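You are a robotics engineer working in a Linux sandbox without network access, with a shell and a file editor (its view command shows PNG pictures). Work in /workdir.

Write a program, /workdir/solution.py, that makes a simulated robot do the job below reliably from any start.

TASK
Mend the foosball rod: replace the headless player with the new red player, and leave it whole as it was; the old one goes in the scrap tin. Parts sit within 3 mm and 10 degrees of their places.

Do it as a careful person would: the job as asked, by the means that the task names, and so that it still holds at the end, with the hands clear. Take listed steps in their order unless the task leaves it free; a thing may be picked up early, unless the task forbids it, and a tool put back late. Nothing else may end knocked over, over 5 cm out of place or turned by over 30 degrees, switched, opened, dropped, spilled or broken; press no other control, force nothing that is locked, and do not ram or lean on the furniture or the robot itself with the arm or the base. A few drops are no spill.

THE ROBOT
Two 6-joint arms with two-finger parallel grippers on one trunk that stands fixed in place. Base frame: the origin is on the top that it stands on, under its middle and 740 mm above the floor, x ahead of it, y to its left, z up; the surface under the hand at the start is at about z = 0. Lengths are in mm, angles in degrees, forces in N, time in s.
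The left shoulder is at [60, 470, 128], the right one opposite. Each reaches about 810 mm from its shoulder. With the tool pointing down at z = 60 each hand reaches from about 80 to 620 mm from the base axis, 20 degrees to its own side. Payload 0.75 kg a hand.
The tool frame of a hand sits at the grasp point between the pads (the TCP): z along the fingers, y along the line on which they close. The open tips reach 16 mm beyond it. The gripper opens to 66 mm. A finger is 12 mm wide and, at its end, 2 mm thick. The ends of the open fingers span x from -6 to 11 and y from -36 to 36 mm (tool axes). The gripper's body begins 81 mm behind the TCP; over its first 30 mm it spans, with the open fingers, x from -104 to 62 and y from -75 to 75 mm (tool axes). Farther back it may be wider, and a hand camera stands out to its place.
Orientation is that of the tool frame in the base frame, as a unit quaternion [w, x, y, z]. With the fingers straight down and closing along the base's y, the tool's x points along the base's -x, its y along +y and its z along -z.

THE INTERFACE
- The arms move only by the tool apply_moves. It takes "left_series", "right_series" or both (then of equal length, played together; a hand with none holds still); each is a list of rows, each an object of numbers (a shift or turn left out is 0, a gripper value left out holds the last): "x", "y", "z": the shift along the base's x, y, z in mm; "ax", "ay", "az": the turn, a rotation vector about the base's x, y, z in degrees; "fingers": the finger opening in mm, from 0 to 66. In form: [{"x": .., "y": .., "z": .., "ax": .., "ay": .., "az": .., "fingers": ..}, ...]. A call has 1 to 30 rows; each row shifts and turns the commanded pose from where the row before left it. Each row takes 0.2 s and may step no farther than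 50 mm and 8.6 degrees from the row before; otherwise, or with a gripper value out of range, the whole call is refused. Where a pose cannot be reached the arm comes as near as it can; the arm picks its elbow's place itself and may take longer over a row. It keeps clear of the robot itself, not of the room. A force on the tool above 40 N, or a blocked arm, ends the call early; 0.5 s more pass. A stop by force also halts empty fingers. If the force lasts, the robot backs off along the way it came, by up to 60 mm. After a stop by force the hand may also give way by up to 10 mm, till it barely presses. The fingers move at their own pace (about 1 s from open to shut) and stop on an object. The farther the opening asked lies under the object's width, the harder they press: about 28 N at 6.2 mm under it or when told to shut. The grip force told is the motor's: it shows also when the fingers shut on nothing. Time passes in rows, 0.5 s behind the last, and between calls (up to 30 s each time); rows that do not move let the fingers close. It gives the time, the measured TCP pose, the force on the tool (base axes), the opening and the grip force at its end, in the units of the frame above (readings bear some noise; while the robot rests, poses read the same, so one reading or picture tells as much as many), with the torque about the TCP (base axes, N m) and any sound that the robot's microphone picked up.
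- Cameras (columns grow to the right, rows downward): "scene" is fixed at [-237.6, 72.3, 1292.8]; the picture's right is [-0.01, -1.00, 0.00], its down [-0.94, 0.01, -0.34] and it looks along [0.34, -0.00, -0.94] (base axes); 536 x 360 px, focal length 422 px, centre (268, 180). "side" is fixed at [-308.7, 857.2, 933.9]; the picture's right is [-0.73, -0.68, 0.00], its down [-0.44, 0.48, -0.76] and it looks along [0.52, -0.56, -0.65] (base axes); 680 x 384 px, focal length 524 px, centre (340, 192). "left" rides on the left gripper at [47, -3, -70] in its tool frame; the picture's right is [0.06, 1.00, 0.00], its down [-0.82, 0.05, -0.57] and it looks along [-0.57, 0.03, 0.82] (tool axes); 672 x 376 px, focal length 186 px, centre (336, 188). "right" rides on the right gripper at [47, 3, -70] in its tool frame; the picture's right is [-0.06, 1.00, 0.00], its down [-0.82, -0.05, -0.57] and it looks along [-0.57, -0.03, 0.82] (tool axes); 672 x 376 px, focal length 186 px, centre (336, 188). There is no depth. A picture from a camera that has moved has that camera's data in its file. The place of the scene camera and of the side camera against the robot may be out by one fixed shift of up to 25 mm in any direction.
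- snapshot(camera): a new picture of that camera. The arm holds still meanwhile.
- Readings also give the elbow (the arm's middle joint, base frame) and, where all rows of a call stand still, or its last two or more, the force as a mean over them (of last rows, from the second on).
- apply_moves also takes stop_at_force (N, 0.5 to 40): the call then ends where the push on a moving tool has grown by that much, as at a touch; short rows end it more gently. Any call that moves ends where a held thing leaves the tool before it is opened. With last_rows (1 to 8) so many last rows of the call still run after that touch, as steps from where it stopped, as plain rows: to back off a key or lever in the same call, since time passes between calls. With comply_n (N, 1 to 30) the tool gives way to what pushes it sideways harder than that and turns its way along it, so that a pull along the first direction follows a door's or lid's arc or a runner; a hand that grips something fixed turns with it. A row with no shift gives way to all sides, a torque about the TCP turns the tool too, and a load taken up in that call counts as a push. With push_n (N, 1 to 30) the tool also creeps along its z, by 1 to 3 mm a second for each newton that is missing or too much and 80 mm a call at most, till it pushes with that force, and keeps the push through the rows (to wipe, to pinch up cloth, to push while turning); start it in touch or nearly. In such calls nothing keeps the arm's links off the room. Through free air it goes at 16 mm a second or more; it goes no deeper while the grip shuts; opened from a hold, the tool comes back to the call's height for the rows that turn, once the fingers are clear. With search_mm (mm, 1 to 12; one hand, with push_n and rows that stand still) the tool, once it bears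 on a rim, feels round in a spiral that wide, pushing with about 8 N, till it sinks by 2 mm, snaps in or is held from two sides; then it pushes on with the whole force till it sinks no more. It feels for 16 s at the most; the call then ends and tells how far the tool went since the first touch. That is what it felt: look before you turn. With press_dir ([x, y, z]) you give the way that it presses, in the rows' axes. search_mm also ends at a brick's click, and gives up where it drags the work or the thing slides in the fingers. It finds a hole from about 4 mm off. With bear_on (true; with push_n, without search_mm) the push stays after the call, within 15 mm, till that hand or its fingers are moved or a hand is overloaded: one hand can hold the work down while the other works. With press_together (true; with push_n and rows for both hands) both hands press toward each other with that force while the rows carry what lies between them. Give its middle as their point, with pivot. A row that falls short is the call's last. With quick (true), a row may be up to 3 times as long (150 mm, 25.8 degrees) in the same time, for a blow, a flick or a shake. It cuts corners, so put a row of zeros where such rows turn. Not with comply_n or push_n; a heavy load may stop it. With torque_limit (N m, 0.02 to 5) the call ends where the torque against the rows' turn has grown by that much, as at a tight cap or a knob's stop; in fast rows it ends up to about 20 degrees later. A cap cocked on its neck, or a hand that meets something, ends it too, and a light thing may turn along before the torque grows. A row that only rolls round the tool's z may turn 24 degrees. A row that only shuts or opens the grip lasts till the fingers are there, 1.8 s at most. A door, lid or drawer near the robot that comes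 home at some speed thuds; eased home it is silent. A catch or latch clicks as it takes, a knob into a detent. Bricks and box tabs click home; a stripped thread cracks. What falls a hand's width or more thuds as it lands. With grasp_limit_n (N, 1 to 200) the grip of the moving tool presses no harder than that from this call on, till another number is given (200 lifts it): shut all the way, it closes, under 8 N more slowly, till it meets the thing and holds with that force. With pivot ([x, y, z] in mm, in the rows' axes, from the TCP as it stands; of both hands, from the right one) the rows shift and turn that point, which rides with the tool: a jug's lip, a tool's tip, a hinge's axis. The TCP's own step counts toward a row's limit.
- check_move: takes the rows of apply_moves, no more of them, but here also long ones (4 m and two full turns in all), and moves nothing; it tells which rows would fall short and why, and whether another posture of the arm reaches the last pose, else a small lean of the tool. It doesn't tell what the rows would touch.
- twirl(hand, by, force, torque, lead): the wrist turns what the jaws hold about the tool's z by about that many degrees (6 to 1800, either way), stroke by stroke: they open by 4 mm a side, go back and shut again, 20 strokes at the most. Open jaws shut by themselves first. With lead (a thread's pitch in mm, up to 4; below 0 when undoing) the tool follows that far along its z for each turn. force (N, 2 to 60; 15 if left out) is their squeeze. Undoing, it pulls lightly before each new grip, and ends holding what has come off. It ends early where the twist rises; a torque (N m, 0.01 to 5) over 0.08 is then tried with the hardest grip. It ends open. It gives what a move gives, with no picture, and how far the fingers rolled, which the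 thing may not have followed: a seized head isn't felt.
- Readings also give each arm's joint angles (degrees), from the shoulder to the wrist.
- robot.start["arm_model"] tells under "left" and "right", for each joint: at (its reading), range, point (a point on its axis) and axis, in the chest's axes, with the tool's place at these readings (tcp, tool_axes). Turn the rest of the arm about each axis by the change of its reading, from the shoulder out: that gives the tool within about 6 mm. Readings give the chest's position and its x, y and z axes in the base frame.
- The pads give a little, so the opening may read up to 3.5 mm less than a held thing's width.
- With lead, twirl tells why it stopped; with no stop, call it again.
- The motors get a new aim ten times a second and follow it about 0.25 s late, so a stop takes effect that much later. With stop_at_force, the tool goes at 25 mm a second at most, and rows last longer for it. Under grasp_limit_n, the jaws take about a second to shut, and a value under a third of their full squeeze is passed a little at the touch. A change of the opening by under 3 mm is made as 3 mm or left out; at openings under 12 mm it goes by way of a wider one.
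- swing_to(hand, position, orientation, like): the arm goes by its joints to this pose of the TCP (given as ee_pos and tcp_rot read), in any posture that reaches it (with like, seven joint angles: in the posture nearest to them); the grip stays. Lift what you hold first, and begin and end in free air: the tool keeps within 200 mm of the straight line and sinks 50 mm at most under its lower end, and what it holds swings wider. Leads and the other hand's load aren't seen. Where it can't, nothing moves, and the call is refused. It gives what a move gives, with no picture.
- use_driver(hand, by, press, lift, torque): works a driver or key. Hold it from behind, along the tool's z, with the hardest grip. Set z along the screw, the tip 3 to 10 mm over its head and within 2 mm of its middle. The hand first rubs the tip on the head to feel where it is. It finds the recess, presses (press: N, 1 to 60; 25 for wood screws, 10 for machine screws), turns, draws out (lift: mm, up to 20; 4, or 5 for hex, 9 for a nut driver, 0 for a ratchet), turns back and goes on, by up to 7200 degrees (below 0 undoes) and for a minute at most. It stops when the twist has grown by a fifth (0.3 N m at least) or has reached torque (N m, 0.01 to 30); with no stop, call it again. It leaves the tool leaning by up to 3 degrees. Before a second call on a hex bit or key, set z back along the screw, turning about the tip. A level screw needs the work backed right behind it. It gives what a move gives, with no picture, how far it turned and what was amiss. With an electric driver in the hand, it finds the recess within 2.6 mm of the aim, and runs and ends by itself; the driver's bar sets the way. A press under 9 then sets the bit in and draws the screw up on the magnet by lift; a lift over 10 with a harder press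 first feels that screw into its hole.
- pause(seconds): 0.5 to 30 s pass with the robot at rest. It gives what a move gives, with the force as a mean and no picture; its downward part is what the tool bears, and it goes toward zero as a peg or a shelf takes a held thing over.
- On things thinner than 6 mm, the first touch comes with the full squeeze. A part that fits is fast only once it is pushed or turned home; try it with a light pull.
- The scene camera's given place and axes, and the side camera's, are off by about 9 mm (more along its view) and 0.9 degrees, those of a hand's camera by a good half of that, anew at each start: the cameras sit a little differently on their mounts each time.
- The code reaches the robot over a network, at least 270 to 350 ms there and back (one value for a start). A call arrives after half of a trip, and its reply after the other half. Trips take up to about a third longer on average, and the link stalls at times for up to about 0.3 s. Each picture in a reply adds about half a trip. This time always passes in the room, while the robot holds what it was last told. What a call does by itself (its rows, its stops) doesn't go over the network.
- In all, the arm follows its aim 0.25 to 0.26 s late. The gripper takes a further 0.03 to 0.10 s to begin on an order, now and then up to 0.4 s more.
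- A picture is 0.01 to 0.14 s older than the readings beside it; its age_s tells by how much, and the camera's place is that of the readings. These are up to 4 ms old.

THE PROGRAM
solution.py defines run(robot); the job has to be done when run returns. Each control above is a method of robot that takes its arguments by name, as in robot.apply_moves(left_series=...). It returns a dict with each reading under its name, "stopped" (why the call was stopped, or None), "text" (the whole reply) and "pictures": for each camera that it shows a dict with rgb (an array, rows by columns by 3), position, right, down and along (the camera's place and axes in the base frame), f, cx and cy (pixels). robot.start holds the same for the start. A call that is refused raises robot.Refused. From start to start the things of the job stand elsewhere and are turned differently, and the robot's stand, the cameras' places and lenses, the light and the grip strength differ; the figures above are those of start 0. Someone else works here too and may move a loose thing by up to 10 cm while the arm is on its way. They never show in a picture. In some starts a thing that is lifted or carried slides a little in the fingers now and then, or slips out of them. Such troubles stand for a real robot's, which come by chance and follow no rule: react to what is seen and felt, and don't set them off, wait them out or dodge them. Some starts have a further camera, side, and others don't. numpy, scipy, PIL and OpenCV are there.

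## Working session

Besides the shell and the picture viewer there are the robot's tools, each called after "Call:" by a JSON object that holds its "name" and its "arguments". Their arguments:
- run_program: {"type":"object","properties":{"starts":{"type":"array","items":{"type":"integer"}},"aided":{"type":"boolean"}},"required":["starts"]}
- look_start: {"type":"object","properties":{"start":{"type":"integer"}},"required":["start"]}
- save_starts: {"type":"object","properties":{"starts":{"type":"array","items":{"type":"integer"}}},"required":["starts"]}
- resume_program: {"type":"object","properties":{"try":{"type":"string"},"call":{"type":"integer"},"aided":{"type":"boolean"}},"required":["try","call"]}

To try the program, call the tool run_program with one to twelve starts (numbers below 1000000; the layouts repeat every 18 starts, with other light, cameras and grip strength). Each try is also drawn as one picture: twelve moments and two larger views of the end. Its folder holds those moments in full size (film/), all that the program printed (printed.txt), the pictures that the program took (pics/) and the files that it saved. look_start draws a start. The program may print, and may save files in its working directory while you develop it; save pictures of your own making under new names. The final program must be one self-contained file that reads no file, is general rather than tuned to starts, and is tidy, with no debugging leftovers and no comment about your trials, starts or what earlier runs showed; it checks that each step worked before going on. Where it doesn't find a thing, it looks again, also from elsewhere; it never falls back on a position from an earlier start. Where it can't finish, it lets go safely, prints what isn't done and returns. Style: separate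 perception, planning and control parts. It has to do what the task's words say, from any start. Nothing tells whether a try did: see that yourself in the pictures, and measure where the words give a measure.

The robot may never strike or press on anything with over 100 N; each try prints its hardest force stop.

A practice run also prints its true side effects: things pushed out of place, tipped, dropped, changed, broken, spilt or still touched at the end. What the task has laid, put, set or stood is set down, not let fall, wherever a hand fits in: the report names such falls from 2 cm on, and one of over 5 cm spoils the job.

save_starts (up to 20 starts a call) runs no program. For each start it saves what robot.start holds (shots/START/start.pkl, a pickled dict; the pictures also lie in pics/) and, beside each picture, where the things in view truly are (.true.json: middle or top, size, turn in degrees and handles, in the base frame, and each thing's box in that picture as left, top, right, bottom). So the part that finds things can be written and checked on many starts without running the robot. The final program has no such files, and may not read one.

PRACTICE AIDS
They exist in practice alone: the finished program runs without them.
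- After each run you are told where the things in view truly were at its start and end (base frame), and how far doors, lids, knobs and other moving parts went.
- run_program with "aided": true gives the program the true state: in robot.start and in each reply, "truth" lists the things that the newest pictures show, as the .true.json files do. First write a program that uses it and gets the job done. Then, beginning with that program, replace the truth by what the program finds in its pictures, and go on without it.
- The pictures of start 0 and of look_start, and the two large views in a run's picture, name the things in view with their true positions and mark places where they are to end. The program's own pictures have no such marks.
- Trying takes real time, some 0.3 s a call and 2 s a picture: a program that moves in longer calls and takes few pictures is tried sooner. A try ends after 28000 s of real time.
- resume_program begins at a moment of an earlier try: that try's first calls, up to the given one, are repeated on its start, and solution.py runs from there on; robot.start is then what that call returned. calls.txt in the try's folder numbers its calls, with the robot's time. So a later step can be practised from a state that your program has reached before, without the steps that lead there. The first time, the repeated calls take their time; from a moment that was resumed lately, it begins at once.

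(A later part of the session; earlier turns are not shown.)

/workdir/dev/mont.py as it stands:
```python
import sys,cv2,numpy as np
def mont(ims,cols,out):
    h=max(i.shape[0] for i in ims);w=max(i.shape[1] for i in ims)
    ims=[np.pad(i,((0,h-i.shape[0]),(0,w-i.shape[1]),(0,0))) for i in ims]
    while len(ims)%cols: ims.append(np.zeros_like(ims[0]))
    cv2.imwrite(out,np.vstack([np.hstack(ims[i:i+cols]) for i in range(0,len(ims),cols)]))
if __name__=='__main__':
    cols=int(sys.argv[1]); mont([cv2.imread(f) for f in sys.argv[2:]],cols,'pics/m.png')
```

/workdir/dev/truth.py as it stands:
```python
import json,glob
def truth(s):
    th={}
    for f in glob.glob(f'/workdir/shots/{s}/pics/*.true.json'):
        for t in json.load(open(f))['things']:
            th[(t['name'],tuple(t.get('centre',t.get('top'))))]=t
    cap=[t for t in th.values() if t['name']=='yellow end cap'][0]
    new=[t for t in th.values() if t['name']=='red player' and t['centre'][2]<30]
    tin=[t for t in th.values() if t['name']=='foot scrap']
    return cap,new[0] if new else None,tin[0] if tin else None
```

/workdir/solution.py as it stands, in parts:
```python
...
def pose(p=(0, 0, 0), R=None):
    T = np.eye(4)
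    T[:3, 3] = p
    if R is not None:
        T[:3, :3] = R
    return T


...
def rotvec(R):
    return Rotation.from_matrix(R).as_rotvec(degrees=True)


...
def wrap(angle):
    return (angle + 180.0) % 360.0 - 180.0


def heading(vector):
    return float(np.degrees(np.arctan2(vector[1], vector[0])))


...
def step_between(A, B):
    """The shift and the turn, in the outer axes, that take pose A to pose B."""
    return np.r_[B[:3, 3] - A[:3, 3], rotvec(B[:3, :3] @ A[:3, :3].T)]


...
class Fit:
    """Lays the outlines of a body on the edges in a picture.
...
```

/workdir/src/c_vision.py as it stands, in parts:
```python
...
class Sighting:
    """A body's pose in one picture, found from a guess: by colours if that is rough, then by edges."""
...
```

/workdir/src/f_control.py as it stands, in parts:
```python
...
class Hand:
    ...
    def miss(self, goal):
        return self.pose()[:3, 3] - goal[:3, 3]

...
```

```bash
cd /workdir; cat src/f_control.py src/g_job.py
```

```text
# ======================================================================
# Control
# ======================================================================

class Friction:
    """Learns by how much each joint stays behind its aim, as it rises and as it falls."""

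    USUAL = np.array([[0.2, 0.3, 0.1, 0.4, 0.5, 0.3], [-0.2, -1.8, -1.0, -0.4, -0.2, -0.3]])
    SPREAD = np.array([0.15, 0.7, 0.6, 0.25, 0.3, 0.2])
    NOISE = np.array([0.12, 0.15, 0.15, 0.2, 0.17, 0.2])

    def __init__(self):
        self.notes = [np.zeros((0, 6)) for _ in range(6)]

    @staticmethod
    def place(q):
        return q[[1, 2, 4]] / 30.0

    def learn(self, q, way, lag, run):
        for j in np.flatnonzero(way):
            usual = self.USUAL[int(way[j] < 0), j]
            note = [*self.place(q), way[j], lag[j] - usual, self.NOISE[j] * (1 if run[j] > 0.6 else 1.8)]
            self.notes[j] = np.vstack([self.notes[j][-59:], note])

    def lead(self, q):
        lead = self.USUAL.copy()
        for j, notes in enumerate(self.notes):
            asked = np.array([[*self.place(q), way] for way in (1, -1)])
            both = np.vstack([asked, notes[:, :4]])
            near = np.exp(-0.5 * ((both[:, None, :3] - both[:, :3]) ** 2).sum(axis=2))
            K = self.SPREAD[j] ** 2 * (0.5 + 0.5 * near) * (0.7 + 0.3 * np.outer(both[:, 3], both[:, 3]))
            if len(notes):
                lead[:, j] += K[:2, 2:] @ np.linalg.solve(K[2:, 2:] + np.diag(notes[:, 5] ** 2), notes[:, 4])
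        return lead


class Arm:
    """Moves one arm in the frame of its own readings, with each joint's aim leading by its friction."""

    STICKS = np.array([0.0, 0.0, 0.0, 0.4, 0.2, 0.6])

    def __init__(self, robot, side):
        self.robot, self.side = robot, side
        start = robot.start
        chest = pose(start["chest position"], np.array(start["chest axes"]).T)
        self.kin, self.friction = Kinematics(start["arm_model"][side], chest), Friction()
        self.note(start)
        self.aim = self.pose.copy()

    def note(self, reply):
        w, x, y, z = reply[self.side + "_tcp_rot"]
        self.gap = reply[self.side + "_finger_gap"]
        self.force = np.array(reply[self.side + "_wrist_force"])
        self.q = np.array(reply[self.side + "_joint angles"])[Kinematics.JOINTS]
        self.locate(pose(reply[self.side + "_ee_pos"], Rotation.from_quat([x, y, z, w]).as_matrix()))

    def locate(self, T):
        self.pose = T
        q = self.kin.inverse(T, self.q)
        if q is not None:
            self.q = q

    def send(self, aims, fingers=None, rest=0, **options):
        """Plays a series of aims, a row each."""
        rows = []
        for aim in aims:
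            step = step_between(self.aim, aim)
            count = max(1, int(np.ceil(max(norm(step[:3]) / 49, norm(step[3:]) / 8.4))))
            rows += [dict(zip(("x", "y", "z", "ax", "ay", "az"), map(float, step / count))) for _ in range(count)]
            self.aim = aim
        rows += [{"x": 0.0} for _ in range(rest)]
        if fingers is not None:
            rows[0]["fingers"] = float(fingers)
        for first in range(0, len(rows), 30):
            reply = self.robot.apply_moves(**{self.side + "_series": rows[first:first + 30]}, **options)
            self.note(reply)
            if reply["stopped"]:
                self.aim, self.friction = self.pose.copy(), Friction()
                raise Setback(f"the arm stopped: {reply['stopped']}")

    def follow(self, path, learn=True, **options):
        """Runs through the joint angles of path, one set a row."""
        q_aim = self.kin.inverse(self.aim, self.q)
        q_aim = self.q.copy() if q_aim is None else q_aim
        leads = np.linspace(self.friction.lead(path[0]), self.friction.lead(path[-1]), len(path))
        last, way, run, aims = self.q.copy(), np.zeros(6), np.zeros(6), []
        for q, lead in zip(path, leads):
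            change = q - last
            moves = (np.abs(change) > 0.04) | (change * way > 0)
            run = np.where(moves, np.abs(change) + run * (change * way > 0), run)
            way, last = np.where(moves, np.sign(change), way), np.where(moves, q, last)
            q_aim = np.where(moves, q + np.where(way > 0, lead[0], lead[1]), q_aim)
            aims.append(self.kin.forward(q_aim))
        self.send(aims, rest=1, **options)
        if learn:
            self.friction.learn(self.q, way, q_aim - self.q, run)

    @staticmethod
    def shares(rows, ease):
        """The shares of a way that is so many rows long at which its rows end."""
        ends = [rows - left for left in ((0.6, 0.2) if ease else ()) if left < 0.7 * rows] + [rows]
        return np.r_[np.linspace(0, ends[0], int(np.ceil(ends[0])) + 1)[1:-1], ends] / rows

    def line(self, goal, pace, **options):
        """Goes straight to a pose, at most pace mm a row. Wrist joints that would only stick are left alone."""
        step, q, path = step_between(self.pose, goal), self.q, []
        poses = [stepped(self.pose, step * share)
                 for share in self.shares(max(norm(step[:3]) / pace, norm(step[3:]) / 7, 0.01), pace > 6)]
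        for T in poses:
            q = self.kin.inverse(T, q)
            if q is None or self.kin.margin(q) < 1:
                raise Setback("a pose is out of the arm's reach")
            path.append(q)
        idle = np.abs(np.array(path) - self.q).max(axis=0) < self.STICKS
        for q, T in zip(path, poses):
            q[idle] = self.q[idle]
            now, J, _ = self.kin.chain(q)
            q[:3] += np.linalg.solve(J[:3, :3], T[:3, 3] - now[:3, 3])
        self.follow(path, **options)

    def sweep(self, postures, **options):
        """Goes by its joints through these postures, slowing at each."""
        path, last = [], self.q
        for q in postures:
            poses = [self.kin.forward(between) for between in np.linspace(last, q, 9)]
            steps = np.array([step_between(a, b) for a, b in zip(poses, poses[1:])])
            rows = 8 * max(np.linalg.norm(steps[:, :3], axis=1).max() / 38, np.linalg.norm(steps[:, 3:], axis=1).max() / 7.5)
            path += [last + (q - last) * share for share in self.shares(max(rows, 0.01), True)]
            last = q
        self.follow(path, **options)


class Hand:
    """Moves the hand in the true frame, and keeps track of what it holds."""

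    def __init__(self, arm, calibration, planner):
        self.arm, self.calibration, self.planner, self.held = arm, calibration, planner, None

    def pose(self):
        return self.calibration.true(self.arm.pose, self.arm.q)

    def miss(self, goal):
        return self.pose()[:3, 3] - goal[:3, 3]

    def move(self, goal, pace=20.0, **options):
        self.arm.line(self.calibration.reading(goal, self.arm.q)[0], pace, **options)

    def travel(self, goal, fingers=None):
        """Goes to a pose by a free way."""
        kin, start = self.arm.kin, self.pose()
        space = self.planner.space(max(self.arm.gap, fingers or 0), self.held)
        q = kin.inverse(start, self.arm.q)
        route = space.route(start, self.arm.q if q is None else q, goal)
        self.arm.sweep([self.calibration.reading(kin.forward(q), q)[1] for q in route], fingers=fingers)

    def touch_down(self, goal, deepest):
        """Lowers the hand to a pose, and below it till it bears on something. Returns its height over the pose."""
        self.move(raised(goal, 7), 14, learn=self.held is None or not self.over_rod())
        for z in np.r_[2.0, np.arange(-1.5, -deepest - 0.1, -2.5)]:
            self.move(raised(goal, z), 4, learn=False)
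            if z < 0 and self.miss(goal)[2] - z > 1.8:
                break
        return self.miss(goal)[2]

    def over_rod(self):
        return norm((self.pose() @ self.held.in_hand)[:2, 3] - self.planner.bench.stand[:2, 3]) < 8

    def fingers(self, gap):
        self.arm.send([], fingers=gap, rest=3)

    def holds(self, part):
        return -3.5 < self.arm.gap - part.kind.width < 1.5


# ======================================================================
# The job
# ======================================================================

def squared(H):
    """A part's pose in the hand once the fingers have centred and straightened it."""
    z = H[:3, 2] * [1, 0, 1] / norm(H[[0, 2], 2])
    x = np.cross([0, 1, 0], z)
    x *= 1 if x @ H[:3, 0] > 0 else -1
    return pose(H[:3, 3] * [1, 0, 1], np.c_[x, np.cross(z, x), z])


class Job:
    """Strips the rod down to the headless player, scraps that, and builds the rod up with the new one."""

    def __init__(self, robot):
        views = [View(picture) for picture in robot.start["pictures"].values()]
        self.rough = sorted(filter(None, map(spot_stand, views)), key=lambda seen: -seen.merit)
        side = "right" if self.rough and self.rough[0].pose[1, 3] < 0 else "left"
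        self.arm = Arm(robot, side)
        self.calibration = Calibration(self.arm.kin)
        self.eye = Eye(robot, self.arm, self.calibration)
        self.planner = Planner(self.arm.kin, Bench(self.rough[0].pose if self.rough else pose([0, 0, -1000])))
        self.hand = Hand(self.arm, self.calibration, self.planner)
        self.bench, self.open_steps = None, ["find the rod, the new player and the tin"]

    def do(self):
        self.meet_stand()
        self.survey()
        bench = self.bench
        old = next(part for part in bench.stack if part.kind is HEADLESS)
        above = bench.stack[bench.stack.index(old) + 1:]
        steps = [(f"take the {part.name} off", part, self.park) for part in reversed(above)]
        steps += [("put the headless player in the tin", old, self.scrap)]
        steps += [(f"put the {part.name} on", part, self.fit) for part in [bench.new, *above]]
        self.open_steps = [name for name, _, _ in steps] + ["press the cap home", "check the rod"]
        for _, part, deliver in steps:
            self.bring(part, deliver)
            self.open_steps.pop(0)
        self.press_home(above[-1])
        self.open_steps.pop(0)
        self.inspect()
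        self.open_steps.pop(0)

    # ---- Getting to know the table

    def meet_stand(self):
        guesses = [self.planner.lookout(seen.pose[:3, 3], heading(seen.pose[:3, 0]) + np.array([0, 45, -45]))
                   for seen in self.rough]
        for lookout in itertools.chain(guesses, self.planner.lookouts([])):
            if lookout is not None:
                self.hand.travel(lookout)
                self.views = [self.eye.first, self.eye.snapshot()]
                if self.eye.meet_stand(self.views[1]):
                    self.bench = self.planner.bench = self.eye.bench
                    return
        raise Trouble("the rod is nowhere to be seen")

    def survey(self):
        """Looks at the stand from several sides, which calibrates the hand and shows the table round it."""
        bench, eye = self.bench, self.eye
        for turn, z in ((-45, 300), (90, 320), (45, 295), (0, 285)):
            lookout = self.planner.lookout(bench.stand[:3, 3], [self.planner.yaw() + turn], (z, 290))
            if lookout is not None:
                self.hand.travel(lookout)
                self.views.append(eye.look(rough=True))
        if sum(view.anchored for view in self.views[2:]) < 2:
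            raise Trouble("the rod does not look as it should")
        bench.shift(self.calibration.recentre())
        views = [eye.place_camera(view) for view in self.views]

        if not eye.see_tin(views[1:]):
            for lookout in self.planner.lookouts(eye.hints(lambda view: [spot_tin(view, bench.rod())])):
                self.hand.travel(lookout)
                if eye.see_tin([eye.look()]):
                    break
            else:
                raise Trouble("the scrap tin is nowhere to be seen")
        bench.chart([(view, view.fingers + bench.rod()) for view in views])
        seen = best_of([seen for view in views for seen in spot_parts(view, PLAYER, eye.known(view))], 0.66)
        if seen:
            bench.new.pose, bench.new.place = seen.pose, "table"
        else:
            self.search(bench.new)

    def search(self, part):
        """Looks for a lost part: round its last place, where the fixed cameras hint, and then all over."""
        eye, bench = self.eye, self.bench
        part.place = None

        def lookouts():
            last = part.middle()
            for turn in (0, 90, -70):
                yield self.planner.lookout(last, self.planner.yaw() + turn + np.array([0, 30, -30]), (290, 240))
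            known = bench.rod() + bench.beside_rod()
            yield from self.planner.lookouts(eye.hints(lambda view: spot_parts(view, part.kind, known)), (290, 240))

        for lookout in lookouts():
            if lookout is not None:
                self.hand.travel(lookout, fingers=66)
                view = eye.look()
                if eye.see_on_table(view, part):
                    return
                if part.was_over_rod and eye.see_on_rod(view, part, np.arange(bench.next_seat(), ROD_TOP, 6)):
                    return
        raise Trouble(f"the {part.name} is nowhere to be seen")

    # ---- Moving one part

    def bring(self, part, deliver):
        """Takes a part and delivers it, starting over after each setback."""
        self.shunned = []
        for attempt in range(9):
            try:
                if part.place is None:
                    self.search(part)
                if part.place != "hand":
                    self.take(part)
                if deliver(part):
                    return
            except Setback as setback:
                print(f"{part.name}: {setback}")
                self.recover(part)
        raise Trouble(f"the {part.name} does not get to its place")

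    def recover(self, part):
        """Finds out whether the part is still held, and gets the hand into free air."""
        hand = self.hand
        self.arm.send([], rest=2)
        if part.place == "hand":
            part.pose = hand.pose() @ part.in_hand
            part.was_over_rod = hand.over_rod()
            if not hand.holds(part):
                hand.held, part.place = None, None
        if hand.held is None:
            hand.fingers(part.kind.width + Planner.SPARE)
        self.rise()

    def rise(self):
        """Goes straight up till fingers and load are over the rod, or over the parts on the table."""
        hand = self.hand
        now = hand.pose()
        lowest = apply(now, TIP * UP)
        if hand.held is not None:
            lowest = apply(now @ hand.held.in_hand, hand.held.kind.corners)
            lowest = np.r_[apply(now @ hand.held.in_hand, [0, 0, 0])[:2], lowest[:, 2].min()]
        at_rod = norm(lowest[:2] - self.bench.stand[:2, 3]) < 30
        capped = self.bench.stack[-1].place == "rod"
        height = (ROD_TOP + (30 if capped else 22) if at_rod else 55) - lowest[2]
        if height > 3:
            threaded = at_rod and hand.held is not None
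            hand.move(raised(now, height), 12 if threaded else 20, learn=not threaded)

    def take(self, part):
        hand, eye, kind = self.hand, self.eye, part.kind
        on_rod = part.place == "rod"
        if on_rod:
            grip, gap = self.planner.grip_on_rod(part), kind.width + Planner.SPARE
        else:
            grips = self.planner.grips_on_table(part)
            if not grips:
                raise Trouble(f"the hand has no room to take the {part.name}")
            grip, gap = grips[part.failed_grips % len(grips)]
        tips = apply(grip, TIP * UP)[2]
        top = apply(part.pose, kind.corners)[:, 2].max()
        planned, relative = part.pose, inv(part.pose) @ grip

        def look_at_part():
            view = eye.look(rough=on_rod and kind is HEADLESS)
            seen = eye.see_on_rod(view, part, [planned[2, 3]]) if on_rod else eye.see_on_table(view, part)
            if not seen:
                part.place, part.was_over_rod = None, on_rod
                raise Setback("it is not where it was")
            change = step_between(planned, part.pose)
            if kind.round and part.upright() and planned[2, 2] > 0.9:
                part.pose, change[3:] = pose(part.pose[:3, 3], planned[:3, :3]), 0
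            if norm(change[:3]) > 14 or norm(change[3:]) > 12:
                raise Setback("it has moved")
            return grip if on_rod else part.pose @ relative

        hand.travel(raised(grip, max(top, ROD_TOP if on_rod else 28) + 24 - tips), fingers=gap)
        goal = look_at_part()
        part.failed_grips += 1
        if not on_rod:
            hand.move(raised(goal, top + 5 - tips), 12)
            goal = look_at_part()
        hand.move(goal, 12 if on_rod else 6)
        goal = look_at_part()
        if norm(hand.miss(goal)) > 2.5:
            hand.move(goal, 4)
        in_hand = squared(inv(hand.pose()) @ part.pose)
        hand.fingers(0)
        if not hand.holds(part):
            raise Setback("the fingers have missed it")
        part.in_hand, part.place, part.failed_grips, hand.held = in_hand, "hand", 0, part
        eye.see_held(eye.snapshot(), part, (1.2, 0.7, 0.7, 0.2, 0.4, 0.01 if kind.round else 0.7))
        self.rise()

    def check_held(self, view, part):
        if not self.hand.holds(part):
            raise Setback("it has slipped out")
        return self.eye.see_held(view, part, (1.0, 0.7, 1.2, 0.2, 1.2, 0.01 if part.kind.round else 0.7))

    def let_go(self, part, place, spare=Planner.SPARE):
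        part.pose = self.hand.pose() @ part.in_hand
        self.hand.fingers(part.kind.width + spare)
        self.hand.held, part.place = None, place
        self.rise()

    def park(self, part):
        """Stands the held part on the table."""
        hand, eye = self.hand, self.eye
        spot = self.planner.parking(part, self.shunned)
        hand.travel(raised(spot, 55) @ inv(part.in_hand))
        view = eye.look()
        self.check_held(view, part)
        if not eye.sees_bare(view, spot, part):
            self.shunned.append(spot[:3, 3])
            raise Setback("its place on the table is taken")
        hand.touch_down(spot @ inv(part.in_hand), 9)
        self.let_go(part, "table")
        part.pose = pose(part.pose[:3, 3] * [1, 1, 0], spin(heading(part.pose[:3, 0])))
        if not eye.see_on_table(eye.look(), part):
            part.place, part.was_over_rod = None, False
            self.search(part)
        return part.place == "table"

    def scrap(self, part):
        """Sets the held part down in the tin."""
        hand, eye = self.hand, self.eye
        goal = self.planner.scrapping(part)
        hand.travel(raised(goal, 45))
        self.check_held(eye.look(), part)
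        hand.touch_down(goal, 11)
        self.let_go(part, "tin", 12)
        return True

    def fit(self, part):
        """Threads the held part on the rod and lowers it to its seat."""
        hand, eye, bench = self.hand, self.eye, self.bench
        if part.in_hand[2, 2] > -0.99:
            self.park(part)
            return False
        stand = bench.stand
        if part.kind.round and part.in_hand[0, 0] > 0:
            part.in_hand = part.in_hand @ pose(R=spin(180))

        def with_part_at(z):
            return raised(stand, z) @ inv(part.in_hand)

        hand.travel(with_part_at(ROD_TOP + 24))
        self.thread(part, with_part_at)
        seat = bench.next_seat()
        goal = with_part_at(seat)
        goal = at_height(goal, max(goal[2, 3], LOWEST_ON_ROD))
        hand.touch_down(goal, min(6.5, goal[2, 3] - LOWEST_ON_ROD + 1.5))
        self.let_go(part, None)
        view = eye.look()
        if not eye.see_on_rod(view, part, np.arange(seat, ROD_TOP, 6)):
            part.was_over_rod = True
            raise Setback("it is not on the rod")
        return part.pose[2, 3] < seat + (8 if part.kind is CAP else 3)

    def thread(self, part, with_part_at):
        """Gets the tip of the rod into the bore of the held part."""
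        hand, eye = self.hand, self.eye
        for attempt in range(5):
            self.check_held(eye.look(), part)
            for z in (14, 8, 3):
                hand.move(with_part_at(ROD_TOP + z), 4)
            bore = (hand.pose() @ part.in_hand)[:2, 3] - self.bench.stand[:2, 3]
            if norm(bore) < 1.4 + 0.3 * attempt:
                for z in (-2, -5, -8):
                    hand.move(with_part_at(ROD_TOP + z), 3, learn=False)
                    if hand.miss(with_part_at(ROD_TOP + z))[2] > 4:
                        break
                self.check_held(eye.snapshot(), part)
                if part.pose[2, 3] < ROD_TOP - 5:
                    return
            hand.move(with_part_at(ROD_TOP + 24), 8)
        raise Setback("it does not go on the rod")

    # ---- Finishing

    def press_home(self, cap):
        hand = self.hand
        goal = holding(apply(cap.pose, cap.kind.height * UP), self.planner.yaw())
        hand.move(raised(goal, 12), fingers=8)
        hand.move(raised(goal, 5), 4)
        for z in (0, -4, -8):
            hand.move(raised(goal, z), 4, learn=False)
        hand.move(raised(goal, 30), fingers=40, learn=False)
        self.eye.see_on_rod(self.eye.look(), cap, [STACK[-1][2]])

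    def inspect(self):
        lookout = self.planner.lookout(self.bench.stand[:3, 3], [self.planner.yaw() + 45])
        self.hand.travel(lookout, fingers=66)
        if not self.eye.look().anchored:
            raise Trouble("the rod does not look whole")


def run(robot):
    job = Job(robot)
    try:
        job.do()
    except (Setback, Trouble, robot.Refused) as trouble:
        print(f"Stopped, as {trouble}. Not done: {'; '.join(job.open_steps)}.")
```

```bash
cd /workdir; cat > dev/wrap.py <<'EOF'


# ---- DEV WRAPPER ----
import pickle as _pickle, time as _time, traceback as _tb
np.set_printoptions(precision=1, suppress=True, linewidth=200)
_LOG, _TR = [], []
_STATE = {"t": 0.0, "n": 0}


def _trace(*a):
    line = f"[{_STATE['n']:3d} {_STATE['t']:6.1f} c{_time.process_time():5.0f}] " + " ".join(str(x) for x in a)
    _TR.append(line)
    if _STATE.get("echo"):
        print(line)
    else:
        with open("trace.txt", "a") as f:
            f.write(line + "\n")


def _P(T):
    return f"{T[:3, 3]} yaw {heading(T[:3, 0]):.1f} tilt {np.degrees(np.arccos(np.clip(abs(T[2, 2]), 0, 1))):.1f}"


class _Recorder:
    def __init__(self, robot):
        self._r, self.start, self.Refused = robot, robot.start, robot.Refused
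        _LOG.append(("start", {}, robot.start))

    def __getattr__(self, name):
        def call(**k):
            try:
                reply = getattr(self._r, name)(**k)
            except self.Refused as e:
                _LOG.append((name, k, {"refused": str(e)}))
                _trace("REFUSED", name, e)
                raise
            _LOG.append((name, k, reply))
            _STATE["n"] += 1
            _STATE["t"] = reply.get("time_s", _STATE["t"])
            _STATE["truth"] = reply.get("truth", _STATE.get("truth"))
            if reply.get("stopped"):
                _trace("STOPPED", reply["text"][:400])
            for line in reply.get("text", "").splitlines():
                if any(w in line.lower() for w in ("sound", "heard", "thud", "click", "slid", "slip")):
                    _trace("TEXT", line[:200])
            return reply
        return call


def _spy(cls, name, before=None, after=None):
    inner = getattr(cls, name)

    def outer(self, *a, **k):
        if before:
            _trace(f"{name}>", before(self, *a, **k))
        try:
            r = inner(self, *a, **k)
        except (Setback, Trouble) as e:
            _trace(f"{name}! {type(e).__name__}", e)
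            raise
        if after:
            _trace(f"{name}<", after(self, r, *a, **k))
        return r
    setattr(cls, name, outer)


exec(open("/workdir/dev/spies.py").read())
_plain_run = run


def run(robot):
    try:
        _plain_run(robot if _STATE.get("echo") else _Recorder(robot))
    except Exception:
        print(_tb.format_exc()[-1500:])
    finally:
        if not _STATE.get("echo"):
            _pickle.dump(_LOG, open("log.pkl", "wb"))
            print("robot time", _STATE["t"], "calls", _STATE["n"], "cpu", round(_time.process_time()))
EOF
cat > dev/spies.py <<'EOF'
for _n in ("take", "park", "scrap", "fit", "search", "recover", "press_home"):
    if hasattr(Job, _n):
        _spy(Job, _n, lambda s, part, *a, **k: f"==== {part.name} {part.place} {_P(part.pose)}")
_spy(Job, "survey", None, lambda s, r: f"stand {_P(s.bench.stand)} tin {_P(s.bench.tin)} new {_P(s.bench.new.pose)} mountq {s.eye.mount_quality:.2f}")
_spy(Hand, "move", None, lambda s, r, goal, *a, **k: f"goal {goal[:3,3]} miss {s.miss(goal)} rot {step_between(goal, s.pose())[3:]} F {s.arm.force} gap {s.arm.gap:.1f}")
_spy(Hand, "travel", None, lambda s, r, goal, *a, **k: f"goal {_P(goal)} miss {s.miss(goal)} rot {step_between(goal, s.pose())[3:]} F {s.arm.force} gap {s.arm.gap:.1f}")
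_spy(Hand, "fingers", None, lambda s, r, gap, *a, **k: f"{gap} -> {s.arm.gap:.1f} at {s.pose()[:3,3]} F {s.arm.force}")
_spy(Eye, "see_held", None, lambda s, r, view, part, *a, **k: f"{r} in_hand {part.in_hand[:3,3]} rot {rotvec(np.diag([-1,1,-1.])@part.in_hand[:3,:3])} pose {_P(part.pose)} {_STATE.get('seen')}")
_spy(Eye, "see_on_rod", None, lambda s, r, view, part, *a, **k: f"{r} {_P(part.pose)} {_STATE.get('seen')}")
_spy(Eye, "see_on_table", None, lambda s, r, view, part, *a, **k: f"{r} {_P(part.pose)} {_STATE.get('seen')}")
_spy(Eye, "sees_bare", None, lambda s, r, *a, **k: f"{r}")
_spy(Eye, "see_tin", None, lambda s, r, *a, **k: f"{r} {_P(s.bench.tin) if r else ''}")
_anchor = Eye.anchor
def _anchor2(s, view, rough):
    before = view.hand
    _STATE["fit"] = None
    r = _anchor(s, view, rough)
    _trace("anchor<", r, step_between(before, view.hand), _STATE["fit"])
    return r
Eye.anchor = _anchor2
_sinit = Sighting.__init__
def _sinit2(s, *a, **k):
    _sinit(s, *a, **k)
    _STATE["seen"] = f"q {s.quality:.2f} sc {s.score:.2f} body {s.body:.2f} shown {s.shown:.2f}"
Sighting.__init__ = _sinit2
_finit = Fit.__init__
def _finit2(s, *a, **k):
    _finit(s, *a, **k)
    _STATE["fit"] = f"q {s.quality:.2f} n {s.count}"
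Fit.__init__ = _finit2
EOF
cat > dev/build.sh <<'EOF'
#!/bin/bash
cd /workdir
cat src/[a-g]_*.py > /tmp/plain.py
if [ "$1" = plain ]; then cp /tmp/plain.py solution.py; else cat /tmp/plain.py dev/wrap.py > solution.py; fi
python3 -c "import ast;ast.parse(open('/workdir/solution.py').read())" && wc -l solution.py
EOF
chmod +x dev/build.sh; dev/build.sh; python3 -c "
import solution" ; cat dev/load.py dev/dbg.py
```

```text
1720 solution.py
import sys,glob,time
sys.path.insert(0,'/workdir/dev')
from mont import mont
from truth import truth
for f in sorted(glob.glob('/workdir/src/[a-y]_*.py'))+['/workdir/dev/dbg.py']:
    exec(compile(open(f).read(),f,'exec'))
def start(s): return pickle.load(open(f'/workdir/shots/{s}/start.pkl','rb'))
def readpose(st,side='left'): return pose(st[side+'_ee_pos'],Rotation.from_quat(np.roll(st[side+'_tcp_rot'],-1)).as_matrix())
import pickle,os
np.set_printoptions(precision=2,suppress=True,linewidth=200)
def draw(v,solids,others=(),size=480,pad=15,k=None,box=None):
    o=Outline(v,solids,others)
    U=o.pixels if len(o.pixels) else np.array([[0,0],v.size])
    lo=np.maximum(U.min(0)-pad,0).astype(int);hi=(U.max(0)+pad).astype(int)
    if box is not None: lo,hi=np.array(box[:2]),np.array(box[2:])
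    im=np.clip(v.image[lo[1]:hi[1],lo[0]:hi[0],::-1],0,255).astype(np.uint8)
    if k is None:k=min(8,size/max(im.shape[:2]))
    im=cv2.resize(im,None,fx=k,fy=k,interpolation=cv2.INTER_CUBIC)
    for u in o.pixels: cv2.circle(im,tuple(np.round((u-lo+.5)*k-.5).astype(int).tolist()),1 if k>3 else 0,(0,255,0),-1)
    return im
```

Call:
{"name": "run_program", "arguments": {"starts": [7,2], "aided": true}}

```text
start 7: the program ran to its end; ended at 467 s after 257 calls; force stops 0; side effects: none; picture: runs/010_start7/film.png
truly, at the start (base frame, mm): rubber buffer middle [240.0, 200.0, 69.0], turned -90.0 degrees; red player middle [240.0, 212.0, 90.0], turned -90.0 degrees; white spacer middle [240.0, 200.0, 117.0], turned -90.0 degrees; red player middle [477.0, 293.0, 14.0], turned 1.0 degrees; white spacer middle [240.0, 200.0, 171.0], turned -90.0 degrees; red player middle [240.0, 212.0, 197.0], turned -90.0 degrees; rubber buffer middle [240.0, 201.0, 219.0], turned -90.0 degrees; yellow end cap middle [240.0, 200.0, 238.0], turned -90.0 degrees; headless player middle [240.0, 222.0, 144.0], turned -90.0 degrees; foot scrap top [290.0, -70.0, 4.0], turned -90.0 degrees; yellow dip pot middle [150.0, -200.0, 19.0], turned -83.0 degrees
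truly, at the end (base frame, mm): rubber buffer middle [240.0, 200.0, 69.0], turned -90.0 degrees; red player middle [240.0, 212.0, 90.0], turned -90.0 degrees; white spacer middle [240.0, 200.0, 117.0], turned -90.0 degrees; red player middle [240.0, 212.0, 144.0], turned -90.0 degrees; white spacer middle [240.0, 200.0, 171.0], turned -87.0 degrees; red player middle [239.0, 212.0, 198.0], turned -88.0 degrees; rubber buffer middle [356.0, 264.0, 7.0], turned -97.0 degrees; yellow end cap middle [141.0, 122.0, 11.0], turned -90.0 degrees; headless player middle [303.0, -68.0, 18.0], turned -67.0 degrees; foot scrap top [290.0, -70.0, 4.0], turned -90.0 degrees; scrap tin middle [290.0, -70.0, 14.0], turned -90.0 degrees; yellow dip pot middle [150.0, -200.0, 19.0], turned -83.0 degrees
upper buffer: the fingers have missed it
upper buffer: the fingers have missed it
upper buffer: the fingers have missed it
upper buffer: the fingers have missed it
upper buffer: the fingers have missed it
upper buffer: the fingers have missed it
upper buffer: the fingers have missed it
upper buffer: the fingers have missed it
upper buffer: the fingers have missed it
Stopped, as the upper buffer does not get to its place. Not done: put the upper buffer on; put the end cap on; press the cap home; check the rod.
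robot time 467.0 calls 257 cpu 56

start 2: the program ran to its end; ended at 473 s after 252 calls; force stops 0; side effects: none; picture: runs/010_start2/film.png
truly, at the start (base frame, mm): rubber buffer middle [240.0, 100.0, 69.0], turned -90.0 degrees; red player middle [240.0, 112.0, 90.0], turned -90.0 degrees; white spacer middle [240.0, 100.0, 117.0], turned -90.0 degrees; red player middle [190.0, -19.0, 14.0], turned 160.0 degrees; white spacer middle [240.0, 100.0, 171.0], turned -90.0 degrees; red player middle [240.0, 112.0, 197.0], turned -90.0 degrees; rubber buffer middle [240.0, 101.0, 219.0], turned -90.0 degrees; yellow end cap middle [240.0, 100.0, 238.0], turned -90.0 degrees; headless player middle [240.0, 122.0, 144.0], turned -90.0 degrees; foot scrap top [290.0, -170.0, 4.0], turned -90.0 degrees; yellow dip pot middle [150.0, -300.0, 19.0], turned -83.0 degrees; foosball rod leaflet middle [626.0, 439.0, 133.0], turned -97.0 degrees; scrap tin middle [290.0, -170.0, 14.0], turned -90.0 degrees
truly, at the end (base frame, mm): rubber buffer middle [240.0, 100.0, 69.0], turned -90.0 degrees; red player middle [240.0, 112.0, 90.0], turned -90.0 degrees; white spacer middle [240.0, 100.0, 117.0], turned -90.0 degrees; red player middle [240.0, 112.0, 144.0], turned -90.0 degrees; white spacer middle [240.0, 100.0, 171.0], turned 89.0 degrees; red player middle [240.0, 112.0, 198.0], turned -90.0 degrees; rubber buffer middle [392.0, 255.0, 7.0], turned -83.0 degrees; yellow end cap middle [122.0, 120.0, 11.0], turned -90.0 degrees; headless player middle [288.0, -168.0, 18.0], turned -56.0 degrees; foot scrap top [290.0, -170.0, 4.0], turned -90.0 degrees; foosball rod leaflet middle [626.0, 439.0, 133.0], turned -97.0 degrees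; yellow dip pot middle [150.0, -300.0, 19.0], turned -83.0 degrees; scrap tin middle [290.0, -170.0, 14.0], turned -90.0 degrees
upper buffer: the fingers have missed it
upper buffer: it has moved
upper buffer: the fingers have missed it
upper buffer: the fingers have missed it
upper buffer: the fingers have missed it
upper buffer: the fingers have missed it
upper buffer: the fingers have missed it
upper buffer: the fingers have missed it
upper buffer: the fingers have missed it
Stopped, as the upper buffer does not get to its place. Not done: put the upper buffer on; put the end cap on; press the cap home; check the rod.
robot time 472.4 calls 252 cpu 57
```

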